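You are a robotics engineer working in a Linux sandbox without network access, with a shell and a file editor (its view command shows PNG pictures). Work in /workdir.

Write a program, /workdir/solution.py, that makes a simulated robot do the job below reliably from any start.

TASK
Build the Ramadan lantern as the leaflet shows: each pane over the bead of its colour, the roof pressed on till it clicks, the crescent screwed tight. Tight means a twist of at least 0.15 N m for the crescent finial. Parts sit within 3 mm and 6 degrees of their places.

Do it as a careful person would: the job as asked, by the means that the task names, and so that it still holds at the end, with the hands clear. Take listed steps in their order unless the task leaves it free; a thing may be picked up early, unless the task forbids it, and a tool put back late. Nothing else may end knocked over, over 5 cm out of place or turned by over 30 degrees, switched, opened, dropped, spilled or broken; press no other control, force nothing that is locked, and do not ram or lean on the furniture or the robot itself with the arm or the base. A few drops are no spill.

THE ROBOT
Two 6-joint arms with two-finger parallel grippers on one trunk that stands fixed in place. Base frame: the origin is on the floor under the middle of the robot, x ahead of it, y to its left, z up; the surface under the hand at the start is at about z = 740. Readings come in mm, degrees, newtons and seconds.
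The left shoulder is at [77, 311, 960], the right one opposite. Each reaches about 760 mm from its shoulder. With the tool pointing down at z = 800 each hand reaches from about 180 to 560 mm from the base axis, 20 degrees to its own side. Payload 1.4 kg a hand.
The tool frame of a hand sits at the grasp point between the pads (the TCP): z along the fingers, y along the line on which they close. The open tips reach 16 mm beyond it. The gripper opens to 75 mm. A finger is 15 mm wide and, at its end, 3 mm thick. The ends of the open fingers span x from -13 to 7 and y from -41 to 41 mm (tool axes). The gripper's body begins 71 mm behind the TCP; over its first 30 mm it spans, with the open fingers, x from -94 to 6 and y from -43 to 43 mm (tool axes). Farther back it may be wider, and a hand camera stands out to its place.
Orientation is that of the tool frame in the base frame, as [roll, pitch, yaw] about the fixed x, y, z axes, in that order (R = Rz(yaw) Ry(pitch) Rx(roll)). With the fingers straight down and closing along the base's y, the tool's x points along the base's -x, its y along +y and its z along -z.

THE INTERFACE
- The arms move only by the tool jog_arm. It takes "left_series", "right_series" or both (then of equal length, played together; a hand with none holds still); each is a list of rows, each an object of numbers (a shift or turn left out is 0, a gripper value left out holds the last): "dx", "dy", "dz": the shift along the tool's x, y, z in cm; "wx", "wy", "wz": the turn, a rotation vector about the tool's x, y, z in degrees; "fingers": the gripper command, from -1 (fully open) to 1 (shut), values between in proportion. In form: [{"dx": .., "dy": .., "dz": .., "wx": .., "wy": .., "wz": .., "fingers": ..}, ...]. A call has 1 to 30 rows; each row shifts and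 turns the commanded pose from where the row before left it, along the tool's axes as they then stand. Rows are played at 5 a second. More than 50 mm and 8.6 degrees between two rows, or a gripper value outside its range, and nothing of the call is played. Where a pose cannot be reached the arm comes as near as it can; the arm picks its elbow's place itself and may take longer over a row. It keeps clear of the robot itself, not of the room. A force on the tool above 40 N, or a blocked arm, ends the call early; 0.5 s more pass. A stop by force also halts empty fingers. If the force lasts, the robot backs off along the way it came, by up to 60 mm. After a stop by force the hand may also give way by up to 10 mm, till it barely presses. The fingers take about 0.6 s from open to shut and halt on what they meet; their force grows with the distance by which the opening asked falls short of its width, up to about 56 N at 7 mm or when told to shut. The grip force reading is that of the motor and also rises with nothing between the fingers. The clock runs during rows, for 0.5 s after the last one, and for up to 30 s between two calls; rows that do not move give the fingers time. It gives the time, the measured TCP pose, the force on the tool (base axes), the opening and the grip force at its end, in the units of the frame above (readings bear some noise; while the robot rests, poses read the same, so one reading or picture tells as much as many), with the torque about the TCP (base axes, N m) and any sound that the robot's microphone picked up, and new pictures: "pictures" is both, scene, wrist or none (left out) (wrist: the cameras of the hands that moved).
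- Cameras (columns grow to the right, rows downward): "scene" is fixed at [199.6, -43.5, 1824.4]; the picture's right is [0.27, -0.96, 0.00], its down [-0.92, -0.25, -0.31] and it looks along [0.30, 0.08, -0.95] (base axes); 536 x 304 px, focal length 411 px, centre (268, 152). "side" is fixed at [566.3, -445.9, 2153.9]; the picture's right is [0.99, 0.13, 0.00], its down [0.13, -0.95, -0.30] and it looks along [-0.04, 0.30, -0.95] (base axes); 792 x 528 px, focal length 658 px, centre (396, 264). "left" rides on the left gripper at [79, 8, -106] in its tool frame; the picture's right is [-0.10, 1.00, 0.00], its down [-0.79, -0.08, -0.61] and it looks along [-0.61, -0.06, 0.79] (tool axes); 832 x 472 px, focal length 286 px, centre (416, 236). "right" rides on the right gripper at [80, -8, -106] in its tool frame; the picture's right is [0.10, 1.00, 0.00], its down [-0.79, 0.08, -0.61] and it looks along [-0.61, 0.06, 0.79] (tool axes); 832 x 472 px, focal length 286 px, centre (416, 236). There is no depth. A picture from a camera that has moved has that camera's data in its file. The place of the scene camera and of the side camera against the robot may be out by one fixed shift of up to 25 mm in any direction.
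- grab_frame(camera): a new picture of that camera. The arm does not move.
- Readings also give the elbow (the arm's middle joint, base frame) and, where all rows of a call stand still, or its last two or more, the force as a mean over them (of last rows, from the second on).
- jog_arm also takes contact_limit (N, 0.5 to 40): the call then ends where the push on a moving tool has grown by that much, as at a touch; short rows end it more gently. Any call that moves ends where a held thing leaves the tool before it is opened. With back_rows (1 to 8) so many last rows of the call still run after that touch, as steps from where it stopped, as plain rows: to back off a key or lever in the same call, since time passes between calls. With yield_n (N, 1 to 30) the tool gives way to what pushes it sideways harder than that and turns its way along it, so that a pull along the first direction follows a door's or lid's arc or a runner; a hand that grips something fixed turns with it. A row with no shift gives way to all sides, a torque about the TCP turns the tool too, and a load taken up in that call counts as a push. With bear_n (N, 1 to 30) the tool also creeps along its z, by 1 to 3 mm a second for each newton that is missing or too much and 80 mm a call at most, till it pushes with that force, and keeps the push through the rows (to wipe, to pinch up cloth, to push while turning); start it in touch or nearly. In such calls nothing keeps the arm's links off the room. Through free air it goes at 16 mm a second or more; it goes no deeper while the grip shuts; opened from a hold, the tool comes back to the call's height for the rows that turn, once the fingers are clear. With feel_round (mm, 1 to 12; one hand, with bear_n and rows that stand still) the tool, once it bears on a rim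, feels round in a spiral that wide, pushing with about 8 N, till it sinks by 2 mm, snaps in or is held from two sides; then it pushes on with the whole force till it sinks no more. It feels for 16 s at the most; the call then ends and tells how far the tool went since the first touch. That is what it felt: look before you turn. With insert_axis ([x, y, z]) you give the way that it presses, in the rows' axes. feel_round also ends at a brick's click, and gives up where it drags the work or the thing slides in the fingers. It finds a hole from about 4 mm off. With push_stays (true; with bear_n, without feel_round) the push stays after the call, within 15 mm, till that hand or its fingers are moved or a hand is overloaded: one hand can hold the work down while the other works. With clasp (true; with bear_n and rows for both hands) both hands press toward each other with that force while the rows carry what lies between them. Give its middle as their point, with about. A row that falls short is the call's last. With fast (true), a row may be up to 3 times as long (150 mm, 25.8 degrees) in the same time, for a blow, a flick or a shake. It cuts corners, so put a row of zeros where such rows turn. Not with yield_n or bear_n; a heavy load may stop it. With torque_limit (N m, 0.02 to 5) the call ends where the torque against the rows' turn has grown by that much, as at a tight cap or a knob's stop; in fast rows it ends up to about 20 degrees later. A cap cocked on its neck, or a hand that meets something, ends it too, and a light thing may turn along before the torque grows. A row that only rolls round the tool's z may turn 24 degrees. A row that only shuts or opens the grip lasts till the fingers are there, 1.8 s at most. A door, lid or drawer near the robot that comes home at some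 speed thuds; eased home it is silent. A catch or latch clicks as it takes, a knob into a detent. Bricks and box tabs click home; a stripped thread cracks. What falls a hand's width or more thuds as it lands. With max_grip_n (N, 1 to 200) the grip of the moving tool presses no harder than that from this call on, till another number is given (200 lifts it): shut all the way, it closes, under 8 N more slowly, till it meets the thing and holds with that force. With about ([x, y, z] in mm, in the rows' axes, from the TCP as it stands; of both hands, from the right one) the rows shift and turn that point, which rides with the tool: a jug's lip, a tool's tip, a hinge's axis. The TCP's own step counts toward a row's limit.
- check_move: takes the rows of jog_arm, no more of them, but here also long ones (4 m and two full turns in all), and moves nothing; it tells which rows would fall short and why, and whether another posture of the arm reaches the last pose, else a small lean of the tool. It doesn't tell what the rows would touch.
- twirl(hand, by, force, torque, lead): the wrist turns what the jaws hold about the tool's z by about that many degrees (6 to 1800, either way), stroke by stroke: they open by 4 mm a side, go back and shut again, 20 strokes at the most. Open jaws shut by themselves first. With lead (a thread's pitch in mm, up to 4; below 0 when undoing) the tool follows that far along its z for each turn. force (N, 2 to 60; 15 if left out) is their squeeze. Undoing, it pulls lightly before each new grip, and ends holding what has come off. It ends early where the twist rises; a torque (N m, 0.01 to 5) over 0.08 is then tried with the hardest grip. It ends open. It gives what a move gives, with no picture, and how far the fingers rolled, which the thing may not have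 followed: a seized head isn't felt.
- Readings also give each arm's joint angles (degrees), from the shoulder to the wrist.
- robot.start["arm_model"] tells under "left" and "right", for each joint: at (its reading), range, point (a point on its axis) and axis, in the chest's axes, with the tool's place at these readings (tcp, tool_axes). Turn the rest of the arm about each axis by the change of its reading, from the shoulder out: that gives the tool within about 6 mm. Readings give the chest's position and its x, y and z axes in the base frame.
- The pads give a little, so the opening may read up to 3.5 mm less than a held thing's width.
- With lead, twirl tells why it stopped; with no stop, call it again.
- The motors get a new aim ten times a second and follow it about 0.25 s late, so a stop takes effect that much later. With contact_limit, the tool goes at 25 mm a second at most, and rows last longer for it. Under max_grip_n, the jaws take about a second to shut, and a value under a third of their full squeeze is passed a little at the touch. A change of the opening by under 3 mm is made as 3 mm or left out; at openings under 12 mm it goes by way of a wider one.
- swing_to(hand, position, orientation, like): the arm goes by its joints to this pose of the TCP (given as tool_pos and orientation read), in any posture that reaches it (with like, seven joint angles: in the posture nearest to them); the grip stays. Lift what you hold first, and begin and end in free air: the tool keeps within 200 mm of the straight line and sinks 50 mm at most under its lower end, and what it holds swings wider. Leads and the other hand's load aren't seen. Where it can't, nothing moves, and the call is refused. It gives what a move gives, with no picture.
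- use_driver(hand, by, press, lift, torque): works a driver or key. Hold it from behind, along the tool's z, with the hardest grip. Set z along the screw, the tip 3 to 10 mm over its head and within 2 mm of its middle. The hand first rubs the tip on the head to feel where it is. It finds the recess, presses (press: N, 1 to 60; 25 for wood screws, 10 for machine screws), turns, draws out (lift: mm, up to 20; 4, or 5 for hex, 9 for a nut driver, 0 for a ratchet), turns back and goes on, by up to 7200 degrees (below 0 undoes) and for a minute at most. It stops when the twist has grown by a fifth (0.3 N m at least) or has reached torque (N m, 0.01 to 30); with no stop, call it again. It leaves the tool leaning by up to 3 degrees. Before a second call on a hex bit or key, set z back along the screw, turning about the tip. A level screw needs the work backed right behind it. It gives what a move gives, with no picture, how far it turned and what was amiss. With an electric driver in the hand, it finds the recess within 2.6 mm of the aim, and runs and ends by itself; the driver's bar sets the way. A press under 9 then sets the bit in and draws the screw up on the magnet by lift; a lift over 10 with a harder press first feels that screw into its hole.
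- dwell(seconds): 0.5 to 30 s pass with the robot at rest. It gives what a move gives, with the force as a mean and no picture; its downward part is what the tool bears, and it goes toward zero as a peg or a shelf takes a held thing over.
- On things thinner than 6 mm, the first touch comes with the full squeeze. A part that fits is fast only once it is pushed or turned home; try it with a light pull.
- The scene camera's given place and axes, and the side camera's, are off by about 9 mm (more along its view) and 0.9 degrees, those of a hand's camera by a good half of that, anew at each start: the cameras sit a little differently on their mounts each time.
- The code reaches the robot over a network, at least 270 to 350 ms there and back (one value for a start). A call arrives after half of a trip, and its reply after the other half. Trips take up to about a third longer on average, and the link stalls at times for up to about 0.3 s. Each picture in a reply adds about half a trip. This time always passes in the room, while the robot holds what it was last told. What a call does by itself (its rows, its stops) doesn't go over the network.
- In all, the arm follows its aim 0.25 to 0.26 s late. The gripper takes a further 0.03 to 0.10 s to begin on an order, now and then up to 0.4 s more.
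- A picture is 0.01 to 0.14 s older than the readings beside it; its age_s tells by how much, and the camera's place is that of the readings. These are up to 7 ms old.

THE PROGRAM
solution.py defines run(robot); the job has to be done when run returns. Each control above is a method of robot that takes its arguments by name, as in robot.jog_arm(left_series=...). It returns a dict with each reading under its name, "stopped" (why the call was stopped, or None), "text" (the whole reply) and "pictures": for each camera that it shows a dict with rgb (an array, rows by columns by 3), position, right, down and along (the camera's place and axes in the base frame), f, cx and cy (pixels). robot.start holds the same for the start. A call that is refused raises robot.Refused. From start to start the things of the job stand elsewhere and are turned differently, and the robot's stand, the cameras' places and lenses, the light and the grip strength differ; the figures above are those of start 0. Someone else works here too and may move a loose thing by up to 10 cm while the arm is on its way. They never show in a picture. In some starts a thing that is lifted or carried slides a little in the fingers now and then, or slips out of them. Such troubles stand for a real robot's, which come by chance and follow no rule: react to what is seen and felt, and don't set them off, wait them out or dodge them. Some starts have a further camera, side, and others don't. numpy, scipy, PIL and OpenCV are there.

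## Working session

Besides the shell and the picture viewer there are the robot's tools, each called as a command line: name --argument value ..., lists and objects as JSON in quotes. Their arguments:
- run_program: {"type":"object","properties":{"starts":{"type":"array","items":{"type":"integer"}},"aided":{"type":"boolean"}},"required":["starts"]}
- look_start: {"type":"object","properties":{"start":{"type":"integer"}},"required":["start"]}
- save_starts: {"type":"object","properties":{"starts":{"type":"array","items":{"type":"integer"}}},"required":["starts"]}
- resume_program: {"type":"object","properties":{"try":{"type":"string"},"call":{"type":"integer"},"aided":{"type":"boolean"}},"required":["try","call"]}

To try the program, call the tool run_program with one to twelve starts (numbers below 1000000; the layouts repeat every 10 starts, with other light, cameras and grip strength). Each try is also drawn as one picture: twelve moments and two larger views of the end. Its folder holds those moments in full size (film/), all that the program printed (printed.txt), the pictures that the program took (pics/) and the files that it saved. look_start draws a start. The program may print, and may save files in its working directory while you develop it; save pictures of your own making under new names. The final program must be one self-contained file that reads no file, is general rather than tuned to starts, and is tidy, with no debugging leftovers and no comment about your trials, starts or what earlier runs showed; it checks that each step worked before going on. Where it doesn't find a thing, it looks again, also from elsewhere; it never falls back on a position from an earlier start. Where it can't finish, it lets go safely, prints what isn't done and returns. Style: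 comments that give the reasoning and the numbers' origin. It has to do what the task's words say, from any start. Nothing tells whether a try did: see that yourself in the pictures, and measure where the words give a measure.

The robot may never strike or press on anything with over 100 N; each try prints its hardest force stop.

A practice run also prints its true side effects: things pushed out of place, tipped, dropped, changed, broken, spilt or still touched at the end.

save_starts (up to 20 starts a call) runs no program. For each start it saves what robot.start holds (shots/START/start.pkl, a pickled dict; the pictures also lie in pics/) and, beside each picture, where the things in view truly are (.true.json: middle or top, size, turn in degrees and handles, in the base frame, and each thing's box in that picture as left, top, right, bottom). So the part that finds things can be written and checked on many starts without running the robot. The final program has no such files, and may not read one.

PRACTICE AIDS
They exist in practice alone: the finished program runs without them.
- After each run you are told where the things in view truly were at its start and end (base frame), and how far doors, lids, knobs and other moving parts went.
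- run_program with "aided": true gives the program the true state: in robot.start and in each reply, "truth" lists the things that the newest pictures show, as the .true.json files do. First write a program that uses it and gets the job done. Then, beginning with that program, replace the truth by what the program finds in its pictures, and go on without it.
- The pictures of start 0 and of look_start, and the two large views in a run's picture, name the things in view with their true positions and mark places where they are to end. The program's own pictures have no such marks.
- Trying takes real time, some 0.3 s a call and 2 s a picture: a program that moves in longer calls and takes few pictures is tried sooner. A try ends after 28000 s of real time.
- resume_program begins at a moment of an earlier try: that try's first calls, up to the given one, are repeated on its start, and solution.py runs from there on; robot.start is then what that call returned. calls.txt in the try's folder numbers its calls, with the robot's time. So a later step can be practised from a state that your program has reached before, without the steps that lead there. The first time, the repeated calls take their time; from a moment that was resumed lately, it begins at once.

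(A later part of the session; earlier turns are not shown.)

run_program --starts '[141,142,145,149,146,134]' --aided true

```text
start 141: the program ran to its end; ended at 1138 s after 538 calls; force stops 0; side effects: none; picture: runs/033_start141/film.png
truly, at the start (base frame, mm): lantern frame middle [557.0, 27.0, 804.0], turned 81.0 degrees; tall wax candle middle [405.0, 374.0, 795.0], turned -91.0 degrees; red pane middle [470.0, 373.0, 803.0], turned -91.0 degrees; green pane middle [471.0, 449.0, 803.0], turned -91.0 degrees; blue pane middle [469.0, 297.0, 803.0], turned -91.0 degrees; red pane middle [544.0, 448.0, 803.0], turned -91.0 degrees; green pane middle [542.0, 296.0, 803.0], turned -91.0 degrees; blue pane middle [543.0, 372.0, 803.0], turned -91.0 degrees; copper dome middle [504.0, -382.0, 768.0], turned 42.0 degrees; lantern roof middle [492.0, -185.0, 808.0], turned -87.0 degrees; crescent finial middle [432.0, -379.0, 756.0], turned 8.0 degrees; roof board middle [495.0, -237.0, 746.0], turned -87.0 degrees; pane board middle [475.0, 373.0, 756.0], turned -91.0 degrees
truly, at the end (base frame, mm): lantern frame middle [293.0, 1.0, 804.0], turned 94.0 degrees; tall wax candle middle [293.0, 2.0, 807.0], turned -160.0 degrees; red pane middle [241.0, -2.0, 815.0], turned -86.0 degrees; green pane middle [269.0, -46.0, 815.0], turned 154.0 degrees; blue pane middle [264.0, 44.0, 815.0], turned -146.0 degrees; red pane middle [345.0, 4.0, 815.0], turned -86.0 degrees; green pane middle [316.0, 48.0, 815.0], turned 154.0 degrees; blue pane middle [322.0, -42.0, 815.0], turned -147.0 degrees; copper dome middle [293.0, 1.0, 937.0], turned 137.0 degrees; lantern roof middle [293.0, 1.0, 916.0], turned -26.0 degrees; crescent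 finial middle [293.0, 1.0, 985.0], turned 161.0 degrees; pane board middle [475.0, 373.0, 756.0], turned -91.0 degrees; roof board middle [496.0, -236.0, 746.0], turned -86.0 degrees
finial: the lantern is not where it was; trying again
finial: the lantern is not where it was; trying again
finial: the lantern is not where it was; trying again
#449 STOP stopped in row 4 (right hand): the torque grew by the amount asked; the commanded pose is now the measured one
#524 STOP stopped in row 25 (right hand): the torque grew by the amount asked; the commanded pose is now the measured one
The lantern is built.

start 142: the program ran to its end; ended at 1135 s after 520 calls; force stops 0; side effects: none; picture: runs/033_start142/film.png
truly, at the start (base frame, mm): lantern frame middle [526.0, -15.0, 804.0], turned 114.0 degrees; tall wax candle middle [459.0, 323.0, 795.0], turned -84.0 degrees; red pane middle [524.0, 330.0, 803.0], turned -84.0 degrees; green pane middle [516.0, 406.0, 803.0], turned -84.0 degrees; blue pane middle [531.0, 255.0, 803.0], turned -84.0 degrees; red pane middle [588.0, 413.0, 803.0], turned -84.0 degrees; green pane middle [604.0, 262.0, 803.0], turned -84.0 degrees; blue pane middle [596.0, 338.0, 803.0], turned -84.0 degrees; copper dome middle [436.0, -422.0, 768.0], turned -24.0 degrees; lantern roof middle [486.0, -247.0, 808.0], turned 139.0 degrees; crescent finial middle [510.0, -383.0, 761.0], turned -16.0 degrees; roof board middle [535.0, -300.0, 746.0], turned -90.0 degrees; pane board middle [529.0, 331.0, 756.0], turned -84.0 degrees
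truly, at the end (base frame, mm): lantern frame middle [319.0, 1.0, 804.0], turned 97.0 degrees; tall wax candle middle [319.0, 1.0, 807.0], turned -151.0 degrees; red pane middle [268.0, -5.0, 815.0], turned -83.0 degrees; green pane middle [299.0, -46.0, 815.0], turned 157.0 degrees; blue pane middle [288.0, 43.0, 815.0], turned -143.0 degrees; red pane middle [371.0, 8.0, 815.0], turned -83.0 degrees; green pane middle [340.0, 49.0, 815.0], turned 157.0 degrees; blue pane middle [351.0, -41.0, 815.0], turned -143.0 degrees; copper dome middle [320.0, 2.0, 937.0], turned 74.0 degrees; lantern roof middle [319.0, 1.0, 916.0], turned 158.0 degrees; crescent finial middle [319.0, 1.0, 985.0], turned 127.0 degrees; pane board middle [529.0, 331.0, 756.0], turned -84.0 degrees; roof board middle [535.0, -300.0, 746.0], turned -90.0 degrees
#446 STOP stopped in row 6 (right hand): the torque grew by the amount asked; the commanded pose is now the measured one
#478 STOP stopped in row 3 (right hand): the torque grew by the amount asked; the commanded pose is now the measured one
#504 STOP stopped in row 30 (right hand): the torque grew by the amount asked; the commanded pose is now the measured one
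The lantern is built.

start 145: the program ran to its end; ended at 1092 s after 478 calls; force stops 0; side effects: none; picture: runs/033_start145/film.png
truly, at the start (base frame, mm): lantern frame middle [521.0, -134.0, 804.0], turned -140.0 degrees; tall wax candle middle [452.0, 175.0, 795.0], turned -91.0 degrees; red pane middle [517.0, 174.0, 803.0], turned -91.0 degrees; green pane middle [518.0, 250.0, 803.0], turned -91.0 degrees; blue pane middle [516.0, 98.0, 803.0], turned -91.0 degrees; red pane middle [591.0, 249.0, 803.0], turned -91.0 degrees; green pane middle [589.0, 97.0, 803.0], turned -91.0 degrees; blue pane middle [590.0, 173.0, 803.0], turned -91.0 degrees; copper dome middle [596.0, -596.0, 768.0], turned 47.0 degrees; lantern roof middle [465.0, -392.0, 808.0], turned 127.0 degrees; crescent finial middle [426.0, -553.0, 749.0], turned -10.0 degrees; roof board middle [535.0, -450.0, 746.0], turned -90.0 degrees; pane board middle [522.0, 174.0, 756.0], turned -91.0 degrees
truly, at the end (base frame, mm): lantern frame middle [321.0, 16.0, 804.0], turned -142.0 degrees; tall wax candle middle [321.0, 16.0, 807.0], turned -128.0 degrees; red pane middle [288.0, 57.0, 815.0], turned -143.0 degrees; green pane middle [269.0, 9.0, 815.0], turned -82.0 degrees; blue pane middle [301.0, -32.0, 815.0], turned 158.0 degrees; red pane middle [353.0, -25.0, 815.0], turned -142.0 degrees; green pane middle [372.0, 23.0, 815.0], turned -83.0 degrees; blue pane middle [340.0, 64.0, 815.0], turned 157.0 degrees; copper dome middle [321.0, 16.0, 937.0], turned 146.0 degrees; lantern roof middle [321.0, 16.0, 916.0], turned -143.0 degrees; crescent finial middle [321.0, 16.0, 985.0], turned 142.0 degrees; roof board middle [534.0, -450.0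, 746.0], turned -90.0 degrees; pane board middle [522.0, 174.0, 756.0], turned -91.0 degrees
#464 STOP stopped in row 27 (right hand): the torque grew by the amount asked; the commanded pose is now the measured one
The lantern is built.

start 149: the program ran to its end; ended at 1185 s after 497 calls; force stops 0; side effects: none; picture: runs/033_start149/film.png
truly, at the start (base frame, mm): lantern frame middle [527.0, -68.0, 804.0], turned 47.0 degrees; tall wax candle middle [411.0, 290.0, 795.0], turned -81.0 degrees; red pane middle [476.0, 300.0, 803.0], turned -81.0 degrees; green pane middle [464.0, 375.0, 803.0], turned -81.0 degrees; blue pane middle [488.0, 225.0, 803.0], turned -81.0 degrees; red pane middle [536.0, 387.0, 803.0], turned -81.0 degrees; green pane middle [560.0, 237.0, 803.0], turned -81.0 degrees; blue pane middle [548.0, 312.0, 803.0], turned -81.0 degrees; copper dome middle [508.0, -488.0, 768.0], turned 89.0 degrees; lantern roof middle [517.0, -289.0, 808.0], turned -174.0 degrees; crescent finial middle [408.0, -404.0, 757.0], turned -56.0 degrees; pane board middle [481.0, 301.0, 756.0], turned -81.0 degrees; roof board middle [501.0, -339.0, 746.0], turned -94.0 degrees
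truly, at the end (base frame, mm): lantern frame middle [316.0, 8.0, 804.0], turned 38.0 degrees; tall wax candle middle [315.0, 8.0, 807.0], turned -131.0 degrees; red pane middle [283.0, 48.0, 815.0], turned -141.0 degrees; green pane middle [265.0, 1.0, 815.0], turned -82.0 degrees; blue pane middle [297.0, -41.0, 815.0], turned 158.0 degrees; red pane middle [348.0, -33.0, 815.0], turned -141.0 degrees; green pane middle [367.0, 16.0, 815.0], turned -81.0 degrees; blue pane middle [335.0, 57.0, 815.0], turned 158.0 degrees; copper dome middle [315.0, 8.0, 937.0], turned 175.0 degrees; lantern roof middle [316.0, 8.0, 916.0], turned -142.0 degrees; crescent finial middle [316.0, 8.0, 985.0], turned 141.0 degrees; pane board middle [481.0, 301.0, 756.0], turned -81.0 degrees; roof board middle [501.0, -339.0, 746.0], turned -94.0 degrees
dome: it is no longer where it was; trying again
finial: the lantern is not where it was; trying again
finial: the lantern is not where it was; trying again
finial: the lantern is not where it was; trying again
#482 STOP stopped in row 28 (right hand): the torque grew by the amount asked; the commanded pose is now the measured one
The lantern is built.

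start 146: the program ran to its end; ended at 1056 s after 455 calls; force stops 0; side effects: none; picture: runs/033_start146/film.png
truly, at the start (base frame, mm): lantern frame middle [557.0, 13.0, 804.0], turned -72.0 degrees; tall wax candle middle [408.0, 305.0, 795.0], turned -94.0 degrees; red pane middle [473.0, 300.0, 803.0], turned -94.0 degrees; green pane middle [479.0, 376.0, 803.0], turned -94.0 degrees; blue pane middle [467.0, 224.0, 803.0], turned -94.0 degrees; red pane middle [552.0, 370.0, 803.0], turned -94.0 degrees; green pane middle [540.0, 218.0, 803.0], turned -94.0 degrees; blue pane middle [546.0, 294.0, 803.0], turned -94.0 degrees; copper dome middle [530.0, -418.0, 773.0], turned -118.0 degrees; lantern roof middle [393.0, -300.0, 807.0], turned -121.0 degrees; crescent finial middle [415.0, -485.0, 753.0], turned -129.0 degrees; pane board middle [478.0, 299.0, 756.0], turned -94.0 degrees; roof board middle [489.0, -359.0, 746.0], turned -97.0 degrees
truly, at the end (base frame, mm): lantern frame middle [314.0, 26.0, 804.0], turned -78.0 degrees; tall wax candle middle [314.0, 26.0, 807.0], turned -128.0 degrees; red pane middle [264.0, 15.0, 815.0], turned -78.0 degrees; green pane middle [298.0, -23.0, 815.0], turned 162.0 degrees; blue pane middle [280.0, 64.0, 815.0], turned -138.0 degrees; red pane middle [366.0, 37.0, 815.0], turned -78.0 degrees; green pane middle [330.0, 76.0, 815.0], turned 162.0 degrees; blue pane middle [349.0, -12.0, 815.0], turned -138.0 degrees; copper dome middle [315.0, 26.0, 937.0], turned -49.0 degrees; lantern roof middle [314.0, 26.0, 916.0], turned -78.0 degrees; crescent finial middle [314.0, 26.0, 985.0], turned 39.0 degrees; pane board middle [478.0, 299.0, 756.0], turned -94.0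 degrees; roof board middle [490.0, -357.0, 746.0], turned -97.0 degrees
#344 TEXT right hand out of reach, approached as far as the arm can: row 1 (row 1: joint 4 at its end (1 is at the shoulder); short by 10.0 mm and 3.0 degrees)
finial: the arm fell short; trying again
#441 STOP stopped in row 15 (right hand): the torque grew by the amount asked; the commanded pose is now the measured one
The lantern is built.

start 134: the program ran to its end; ended at 1058 s after 467 calls; force stops 0; side effects: none; picture: runs/033_start134/film.png
truly, at the start (base frame, mm): lantern frame middle [516.0, -16.0, 804.0], turned 88.0 degrees; tall wax candle middle [412.0, 324.0, 795.0], turned -85.0 degrees; red pane middle [477.0, 330.0, 803.0], turned -85.0 degrees; green pane middle [470.0, 406.0, 803.0], turned -85.0 degrees; blue pane middle [483.0, 254.0, 803.0], turned -85.0 degrees; red pane middle [543.0, 412.0, 803.0], turned -85.0 degrees; green pane middle [556.0, 261.0, 803.0], turned -85.0 degrees; blue pane middle [549.0, 336.0, 803.0], turned -85.0 degrees; copper dome middle [518.0, -421.0, 773.0], turned -132.0 degrees; lantern roof middle [396.0, -270.0, 808.0], turned -59.0 degrees; crescent finial middle [384.0, -438.0, 749.0], turned -109.0 degrees; roof board middle [485.0, -300.0, 746.0], turned -90.0 degrees; pane board middle [482.0, 331.0, 756.0], turned -85.0 degrees
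truly, at the end (base frame, mm): lantern frame middle [317.0, 9.0, 804.0], turned 98.0 degrees; tall wax candle middle [317.0, 9.0, 807.0], turned -135.0 degrees; red pane middle [266.0, 1.0, 815.0], turned -82.0 degrees; green pane middle [298.0, -40.0, 815.0], turned 159.0 degrees; blue pane middle [285.0, 49.0, 815.0], turned -141.0 degrees; red pane middle [368.0, 17.0, 815.0], turned -82.0 degrees; green pane middle [335.0, 57.0, 815.0], turned 158.0 degrees; blue pane middle [349.0, -32.0, 815.0], turned -141.0 degrees; copper dome middle [317.0, 9.0, 937.0], turned -64.0 degrees; lantern roof middle [317.0, 9.0, 916.0], turned -23.0 degrees; crescent finial middle [317.0, 9.0, 985.0], turned 174.0 degrees; pane board middle [481.0, 331.0, 756.0], turned -85.0 degrees; roof board middle [485.0, -299.0, 746.0], turned -90.0 degrees
#453 STOP stopped in row 23 (right hand): the torque grew by the amount asked; the commanded pose is now the measured one
The lantern is built.
```

```bash
cd /workdir/runs; cp -r ../dev/src ../dev/src_v6; awk '/===== finial/{c++} c>=1' 033_start141/out.txt | cut -c1-150 | grep -v crept | head -120
```

```text
#356 ===== finial
#357 spot finial 0.95 102 [451.8 -358.6 765.4 | yaw 9.3 tilt 123.6]
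#358 spot finial 0.89 111 [451.9 -358.5 765.5 | yaw 8.7 tilt 123.2]
#358 plan 53.4 85.0 [-29.84  15.65   7.08  -9.23  35.87  71.51]
#359 spot finial 0.96 103 [450.5 -355.8 766.8 | yaw 9.9 tilt 124.2]
#359 plan 53.25 85.0 [ 5.46 -3.59  2.87  0.96  1.14 -0.68]
#360 spot finial 0.9 102 [450.1 -355.6 767.9 | yaw 9.6 tilt 124.7]
#360 plan 53.35 85.0 [ 0.52 -1.06  0.28  0.34  0.88  0.37]
#369 grip 3.26 24.1 [-0.77 -0.97  3.34]
#370 turn 8.18 0
#372 held 0.88 57 True [-2.23 -0.1  -1.11 -0.46 -1.85  0.75]
#372 aside 43.93 [-15.73 -36.78   3.  ]
#374 held 0.88 56 True [-2.23 -0.25 -0.92 -0.65 -2.15  0.54]
#374 lantern 0.94 59 [314.7 1.5 738.5 | yaw 36.0 tilt 0.7]
#374 aside 82.96 [64.34 -9.22  3.  ]
#375 held 0.91 56 True [-2.46 -0.34 -0.75 -0.56 -2.2   0.39]
#375 lantern 0.81 91 [319.6 0.9 738.0 | yaw 36.1 tilt 1.3]
#377 held 0.9 57 True [-2.51 -0.04 -0.93 -0.33 -1.64  1.4 ]
#377 lantern 0.94 663 [310.3 1.4 737.8 | yaw 35.5 tilt 0.6]
finial: the lantern is not where it was; trying again
#379 turn 6.46 0
#381 held 0.91 56 True [-2.27 -0.38 -0.97 -0.53 -2.09  0.38]
#381 aside 36.93 [ -6.32 -39.5    3.  ]
#382 held 0.91 56 True [-1.93 -0.35 -1.25 -0.66 -2.09  0.53]
#382 lantern 0.91 61 [315.5 1.0 738.5 | yaw 35.5 tilt 0.8]
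#382 aside 42.93 [ 37.8  -13.08   3.  ]
#383 held 0.9 57 True [-2.2  -0.28 -1.03 -0.5  -2.16  0.51]
#383 lantern 0.87 81 [319.7 0.9 738.6 | yaw 35.6 tilt 1.2]
#385 held 0.88 59 True [-2.4  -0.01 -1.1  -1.   -1.91  0.82]
#385 lantern 0.94 663 [308.7 2.4 737.9 | yaw 35.8 tilt 0.5]
finial: the lantern is not where it was; trying again
#387 turn 6.95 0
#388 held 0.9 56 True [-2.35 -0.32 -0.83 -0.51 -2.31  0.58]
#388 aside 40.93 [ -6.54 -39.46   3.  ]
#389 held 0.92 56 True [-2.   -0.38 -1.25 -0.5  -2.17  0.57]
#389 lantern 0.9 61 [315.2 1.4 738.6 | yaw 36.5 tilt 0.7]
#389 aside 54.93 [39.81  3.9   3.  ]
#391 held 0.92 56 True [-2.16 -0.38 -1.12 -0.53 -2.1   0.53]
#391 lantern 0.89 68 [316.8 1.6 738.6 | yaw 35.9 tilt 0.7]
#393 held 0.87 56 True [-2.42 -0.01 -1.12 -1.   -2.16  0.93]
#393 lantern 0.94 663 [308.8 2.4 737.8 | yaw 35.8 tilt 0.5]
finial: the lantern is not where it was; trying again
#395 turn 6.91 0
#396 held 0.91 56 True [-2.38 -0.34 -0.76 -0.58 -2.42  0.68]
#396 aside 38.93 [ -6.53 -39.46   3.  ]
#397 held 0.9 56 True [-2.12 -0.33 -1.01 -0.55 -2.42  0.76]
#397 lantern 0.94 59 [315.1 1.3 738.7 | yaw 36.5 tilt 0.7]
#397 aside 44.93 [39.81  3.9   3.  ]
#398 held 0.91 56 True [-2.25 -0.33 -1.06 -0.64 -2.12  0.69]
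#398 lantern 0.77 67 [313.3 6.4 739.6 | yaw 36.5 tilt 0.5]
#400 held 0.89 58 True [-2.64 -0.1  -0.87 -0.39 -1.8   1.64]
#400 lantern 0.94 663 [308.7 2.3 737.6 | yaw 35.9 tilt 0.5]
finial: the lantern is not where it was; trying again
#402 turn 6.25 0
#403 held 0.89 56 True [-2.38 -0.37 -0.93 -0.56 -2.4   0.64]
#403 aside 38.93 [ -6.13 -39.53   3.  ]
#404 held 0.9 56 True [-2.1  -0.32 -1.22 -0.54 -2.25  0.83]
#404 lantern 0.92 60 [315.3 1.3 738.7 | yaw 36.5 tilt 0.7]
#404 aside 48.96 [64.62  7.01  3.  ]
#406 held 0.91 56 True [-2.21 -0.33 -1.23 -0.66 -2.07  0.75]
#406 lantern 0.74 134 [318.7 -0.5 738.2 | yaw 35.9 tilt 1.3]
#407 held 0.88 57 True [-2.34 -0.34 -0.98 -0.38 -2.24  0.86]
#407 follow 0.91 67 [314.2 4.2 738.9 | yaw 35.9 tilt 0.2]
#407 enter 21.76 [-3.51 -0.62 29.76 -0.43  0.36  0.04]
#408 held 0.9 56 True [-2.19 -0.3  -1.11 -0.62 -2.33  0.81]
#408 follow 0.82 107 [313.3 5.5 738.2 | yaw 35.9 tilt 0.3]
#408 enter 7.17 [-1.77 -1.46 15.17  0.29  0.44  0.27]
#417 sunk 0.26 [-0.15 -0.25 -8.74]
#418 held 0.76 57 True [-2.08 -0.3  -1.36 -0.63 -2.25  0.41]
#418 follow 0.82 119 [312.9 4.5 737.3 | yaw 35.6 tilt 0.3]
#418 enter -8.01 [-0.15 -0.59 -0.01  1.02 -0.85  0.12]
#418 down -0.01 [-0.15 -0.59 -0.01  1.02 -0.85  0.12]
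#421 lantern 0.94 119 [314.2 3.8 739.4 | yaw 36.0 tilt 0.4]
#421 inspect 0.88 109 (0.79, array([ 0.25, -0.45,  0.89,  0.48,  0.31,  9.41]))
#421 took 323.38 12.25 811.4
#421 STATE screw
#422 lantern 0.94 146 [314.8 3.2 739.6 | yaw 35.8 tilt 0.6]
#422 inspect 0.9 109 (0.83, array([ -0.19,   0.44,   7.14,  -0.31,   0.83, 159.69]))
#423 follow 0.82 90 [313.9 2.8 740.5 | yaw 35.6 tilt 0.4]
#424 follow 0.89 224 [312.9 2.7 740.6 | yaw 36.0 tilt 0.4]
#429 stroke False 23.9 [-0.32, 0.14, 0.03] [-1.9, 0.2, 2.0] [ 0.27 -0.43  1.28]
#433 stroke False 23.7 [-0.22, 0.09, 0.05] [0.6, -0.1, 2.0] [-2.74  1.95 -1.83]
#438 stroke False 23.7 [-0.51, 0.24, 0.04] [-0.1, 1.3, 2.6] [-1.96  1.49 -0.6 ]
#443 stroke False 23.7 [-0.37, 0.27, 0.03] [0.2, 0.9, 1.8] [-2.36  1.9  -2.72]
#449 STOP stopped in row 4 (right hand): the torque grew by the amount asked; the commanded pose is now the measured one
#449 stroke True 23.7 [-0.41, 0.47, -0.02] [1.0, 0.0, 1.7] [-0.06 -0.9  -1.29]
#463 twists [0.0, 0.02, 0.03, 0.02, 0.04, 0.07, 0.03, 0.04, 0.03, 0.05, 0.0, 0.03, 0.03, -0.02, 0.03]
#473 stroke False 23.7 [-0.49, 0.25, 0.03] [-0.7, -0.9, 1.4] [-1.32  0.44 -1.49]
#483 stroke False 23.9 [-0.54, 0.34, 0.04] [-0.3, 0.1, 2.4] [-2.01  0.72  1.2 ]
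#488 stroke False 23.9 [-0.55, 0.28, 0.0] [-1.1, -1.1, 0.6] [-2.13  1.24 -1.37]
#495 stroke False 23.9 [-0.53, 0.28, 0.04] [0.7, 2.1, 1.4] [-2.79  1.52 -1.97]
#502 stroke False 23.9 [-0.48, 0.24, 0.02] [0.2, 0.2, 1.0] [-1.36  0.01 -1.73]
#507 stroke False 23.9 [-0.49, 0.26, 0.01] [0.3, 0.1, 1.4] [-2.42  1.15 -2.17]
#513 stroke False 23.9 [-0.49, 0.34, 0.05] [-0.8, -0.2, 1.6] [-1.84  0.69 -1.76]
#519 stroke False 23.7 [-0.31, 0.15, 0.02] [-1.8, -1.5, -0.2] [ 0.14 -0.69 -2.01]
#524 STOP stopped in row 25 (right hand): the torque grew by the amount asked; the commanded pose is now the measured one
#524 stroke True 23.3 [-0.36, 0.11, -0.04] [0.1, 0.1, 0.5] [-0.43 -0.47 -0.95]
#533 twists [0.0, 0.18, 0.22, 0.23, 0.27, 0.27, 0.35, 0.32, 0.38, 0.41]
#537 lantern 0.93 122 [315.5 2.1 739.4 | yaw 34.7 tilt 0.4]
#537 inspect 0.9 110 (0.82, array([  0.06,   0.69,   0.48,  -0.23,   0.34, 125.67]))
The lantern is built.
```

View /workdir/runs/033_start141/film.png

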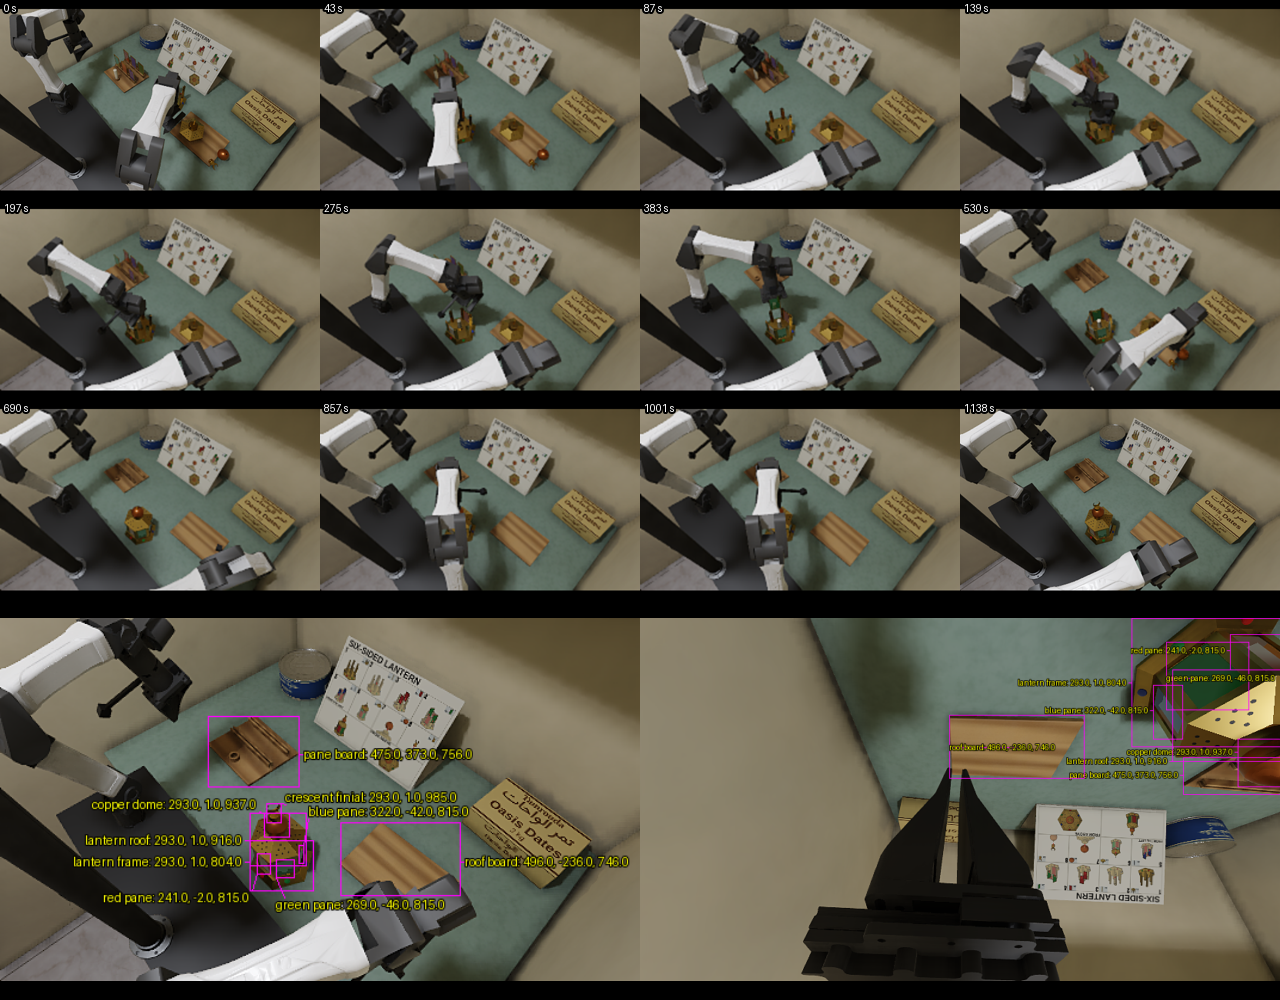

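```bash
cd /workdir/runs; awk '/===== finial/{c++} c>=1' 033_start146/out.txt | cut -c1-150 | grep -v crept | head -32; grep -h twists 033*/out.txt; grep -h -B3 -A3 "dome: it is" 033_start149/out.txt | cut -c1-140; grep -h "again" 033*/out.txt | sort | uniq -c; grep -h NEAR 033*/out.txt | head; for d in 033*; do echo $d $(grep -c sunk $d/out.txt) $(grep -c crept $d/out.txt); done; grep -h crept 033*/out.txt | python3 -c "
import sys,re,numpy as np
A=np.array([[float(x) for x in re.findall(r'-?[\d.]+',l.split('[')[1])] for l in sys.stdin]); print(np.percentile(abs(A).max(1),[25,50,75,90,100]))"
```

```text
#329 ===== finial
#330 spot finial 0.78 92 [428.6 -522.5 746.5 | yaw -130.3 tilt 89.4]
#331 spot finial 0.91 108 [429.1 -520.6 749.6 | yaw -130.9 tilt 91.1]
#331 plan 60.67 110.0 [-54.45  -2.02  12.13   3.18  -8.49  10.05]
#332 spot finial 0.8 109 [429.7 -517.7 753.5 | yaw -130.5 tilt 90.2]
#332 plan 60.55 110.0 [ 3.32  1.76 -1.3   0.07  1.33 -0.51]
#333 spot finial 0.76 106 [429.9 -517.1 754.0 | yaw -130.1 tilt 90.3]
#333 plan 60.61 110.0 [ 1.22  0.37 -0.45  0.21  0.05 -0.4 ]
#341 grip 10.57 23.6 [ 3.61  0.03 16.71]
#342 turn 14.13 0
#344 TEXT right hand out of reach, approached as far as the arm can: row 1 (row 1: joint 4 at its end (1 is at the shoulder); short by 10.0 mm and 3.0
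finial: the arm fell short; trying again
#346 turn 14.13 0
#348 held 0.67 90 True [ 0.69 -0.09  1.63  0.07 -2.39  0.18]
#348 aside 191.93 [-26.4  -30.05   3.  ]
#350 held 0.64 92 True [ 0.64  0.07  2.47  0.19  3.71 -0.23]
#350 lantern 0.82 225 [318.2 22.8 742.4 | yaw -18.9 tilt 1.2]
#350 aside 122.54 [-9.83 64.25  3.  ]
#351 held 0.65 92 True [ 0.75  0.06  2.27  0.34  3.63 -0.02]
#351 lantern 0.84 238 [317.7 21.7 743.4 | yaw -19.1 tilt 1.0]
#353 held 0.65 90 True [ 0.72 -0.04  2.11  0.23  3.12  0.1 ]
#353 follow 0.72 51 [323.1 18.2 741.0 | yaw -19.4 tilt 1.1]
#353 enter 16.16 [ 2.53  0.03 24.16  1.65  0.63 -0.17]
#355 held 0.64 89 True [ 0.92 -0.    1.26 -0.25 -3.05 -0.06]
#355 follow 0.78 49 [319.0 19.6 742.3 | yaw -19.1 tilt 0.3]
#355 enter -0.25 [-1.05  3.64  7.75  5.78  0.92 -0.9 ]
#357 held 0.64 89 True [ 0.88 -0.09  1.73 -0.03  1.69 -0.13]
#357 follow 0.61 35 [322.6 18.8 740.2 | yaw -19.0 tilt 0.7]
#357 enter 6.49 [ 0.28 -0.31 14.49 -3.63 -0.62  0.08]
#358 held 0.67 90 True [ 0.6  -0.11  2.16  0.14  1.73  0.08]
#358 follow 0.69 41 [321.9 18.3 741.6 | yaw -19.1 tilt 0.6]
#358 enter 4.86 [-0.14  0.2  12.86  0.32 -0.08  0.33]
#462 twists [0.0, 0.2, 0.13, 0.22, 0.25, 0.27, 0.34, 0.32, 0.33, 0.47]
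#463 twists [0.0, 0.02, 0.03, 0.02, 0.04, 0.07, 0.03, 0.04, 0.03, 0.05, 0.0, 0.03, 0.03, -0.02, 0.03]
#533 twists [0.0, 0.18, 0.22, 0.23, 0.27, 0.27, 0.35, 0.32, 0.38, 0.41]
#460 twists [0.0, 0.06, 0.07, 0.07, 0.04, 0.02, 0.1, 0.04, 0.03, 0.04, 0.08, 0.02, 0.07, 0.03, 0.02]
#492 twists [0.0, 0.03, -0.01, 0.04, 0.04, 0.04, 0.02, 0.06, 0.04, 0.04, 0.04, 0.06, 0.05, 0.05, 0.04]
#515 twists [0.0, 0.19, 0.18, 0.17, 0.22, 0.22, 0.24, 0.26, 0.33, 0.28, 0.37, 0.38]
#473 twists [0.0, 0.16, 0.18, 0.23, 0.23, 0.27, 0.35, 0.31, 0.37, 0.37]
#450 twists [0.0, 0.13, 0.26, 0.26, 0.26, 0.26, 0.29, 0.31, 0.36, 0.42]
#492 twists [0.0, 0.12, 0.19, 0.17, 0.23, 0.23, 0.29, 0.27, 0.31, 0.38, 0.39]
#313 spot dome 0.93 90 [507.9 -488.1 744.3 | yaw -90.0 tilt 19.2]
#313 plan 68.75 150.0 [-35.11   3.67   8.31  -6.04  -5.9   29.27]
#314 spot dome 0.0 95 [504.9 -487.8 743.2 | yaw -90.0 tilt 19.2]
dome: it is no longer where it was; trying again
#316 spot dome 0.93 71 [441.0 -555.2 739.4 | yaw -89.8 tilt 1.1]
#317 spot dome 0.94 71 [439.7 -557.5 737.3 | yaw -0.0 tilt 1.9]
#317 neighbours []
      1 dome: it is no longer where it was; trying again
      1 finial: the arm fell short; trying again
      7 finial: the lantern is not where it was; trying again
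033_start134 12 7
033_start141 11 13
033_start142 12 9
033_start145 12 13
033_start146 11 15
033_start149 11 11
[0.03  0.045 0.12  0.17  0.46 ]
```

```bash
cd /workdir/dev; ls; ls src; wc -l src/*; cat build.sh; cat x_full.py
```

```text
Troof.pkl
Ts.pkl
Ts2.pkl
a1.py
a2.py
a3.py
a4.py
a5.py
base.py
build.sh
cal1.py
crop.py
e1.py
ed.py
ex1.py
ex2.py
ex3.py
ex4.py
ex5.py
f1.py
f10.py
f11.py
f12.py
f13.py
f2.py
f3.py
f4.py
f5.py
f6.py
f7.py
f8.py
f9.py
fin.pkl
finger.pkl
g1.py
g2.py
g3.py
g4.py
g5.py
geo2.py
geo_dome.py
geo_fin.py
geo_finger.py
geo_finger2.py
geo_frame.py
geo_roof.py
h1.py
h10.py
h11.py
h2.py
h3.py
h4.py
h5.py
h6.py
h7.py
h8.py
h9.py
held.pkl
i1.py
i2.py
i3.py
i4.py
i5.py
i6.py
i7.py
i8.py
i9.py
j1.py
j2.py
kin.py
lib.py
mont.py
ov.py
p1.py
p2.py
p3.py
src
src_v1
src_v2
src_v3
src_v4
src_v5
src_v6
t1.py
tools.py
vis0.py
x_collect.py
x_d1.py
x_drop.py
x_five.py
x_four.py
x_full.py
x_one.py
x_res.py
x_six.py
x_st.py
x_step.py
x_survey.py
x_three.py
x_two.py
a_geometry.py
b_shapes.py
c_vision.py
d_arm.py
e_job.py
  114 src/a_geometry.py
  259 src/b_shapes.py
  219 src/c_vision.py
  326 src/d_arm.py
  907 src/e_job.py
 1825 total
#!/bin/bash
# build.sh [script] : library + dev tools + script -> solution.py ; no argument: the clean program
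cd /workdir/dev
if [ -z "$1" ]; then cat src/[a-e]_*.py > ../solution.py
else (cat src/[a-e]_*.py; echo; echo "import pickle,time,os,sys; np.set_printoptions(precision=2,suppress=True,linewidth=200)"; cat tools.py "$@") > ../solution.py; fi
python -m py_compile ../solution.py && wc -l ../solution.py
_run=run
def run(robot):
    instrument(); watch_paths(); R=Logged(robot); m0=Job.mount; s0=Job.screw_tight; n=[0]
    def mount(job,part,seats):
        save_state(job,'%d'%n[0],seats=seats,part=part.shape.name); n[0]+=1; t=time.time(); c=time.process_time(); log('=====',part.shape.name); r=m0(job,part,seats); log('took',time.time()-t,time.process_time()-c,job.arm.reply['time']); return r
    def screw(job):
        save_state(job,'screw'); return s0(job)
    Job.mount=mount; Job.screw_tight=screw
    so=sys.stdout; sys.stdout=open('out.txt','w')
    try: (RESUME if 'RESUME' in globals() else _run)(R)
    except Exception:
        import traceback; traceback.print_exc(file=sys.stdout)
    finally:
        sys.stdout.close(); sys.stdout=so
        print(''.join([l[:160] for l in open('out.txt') if not l.startswith('#') or 'STOP' in l or 'reach' in l or 'EVENT' in l][-6:]))
```

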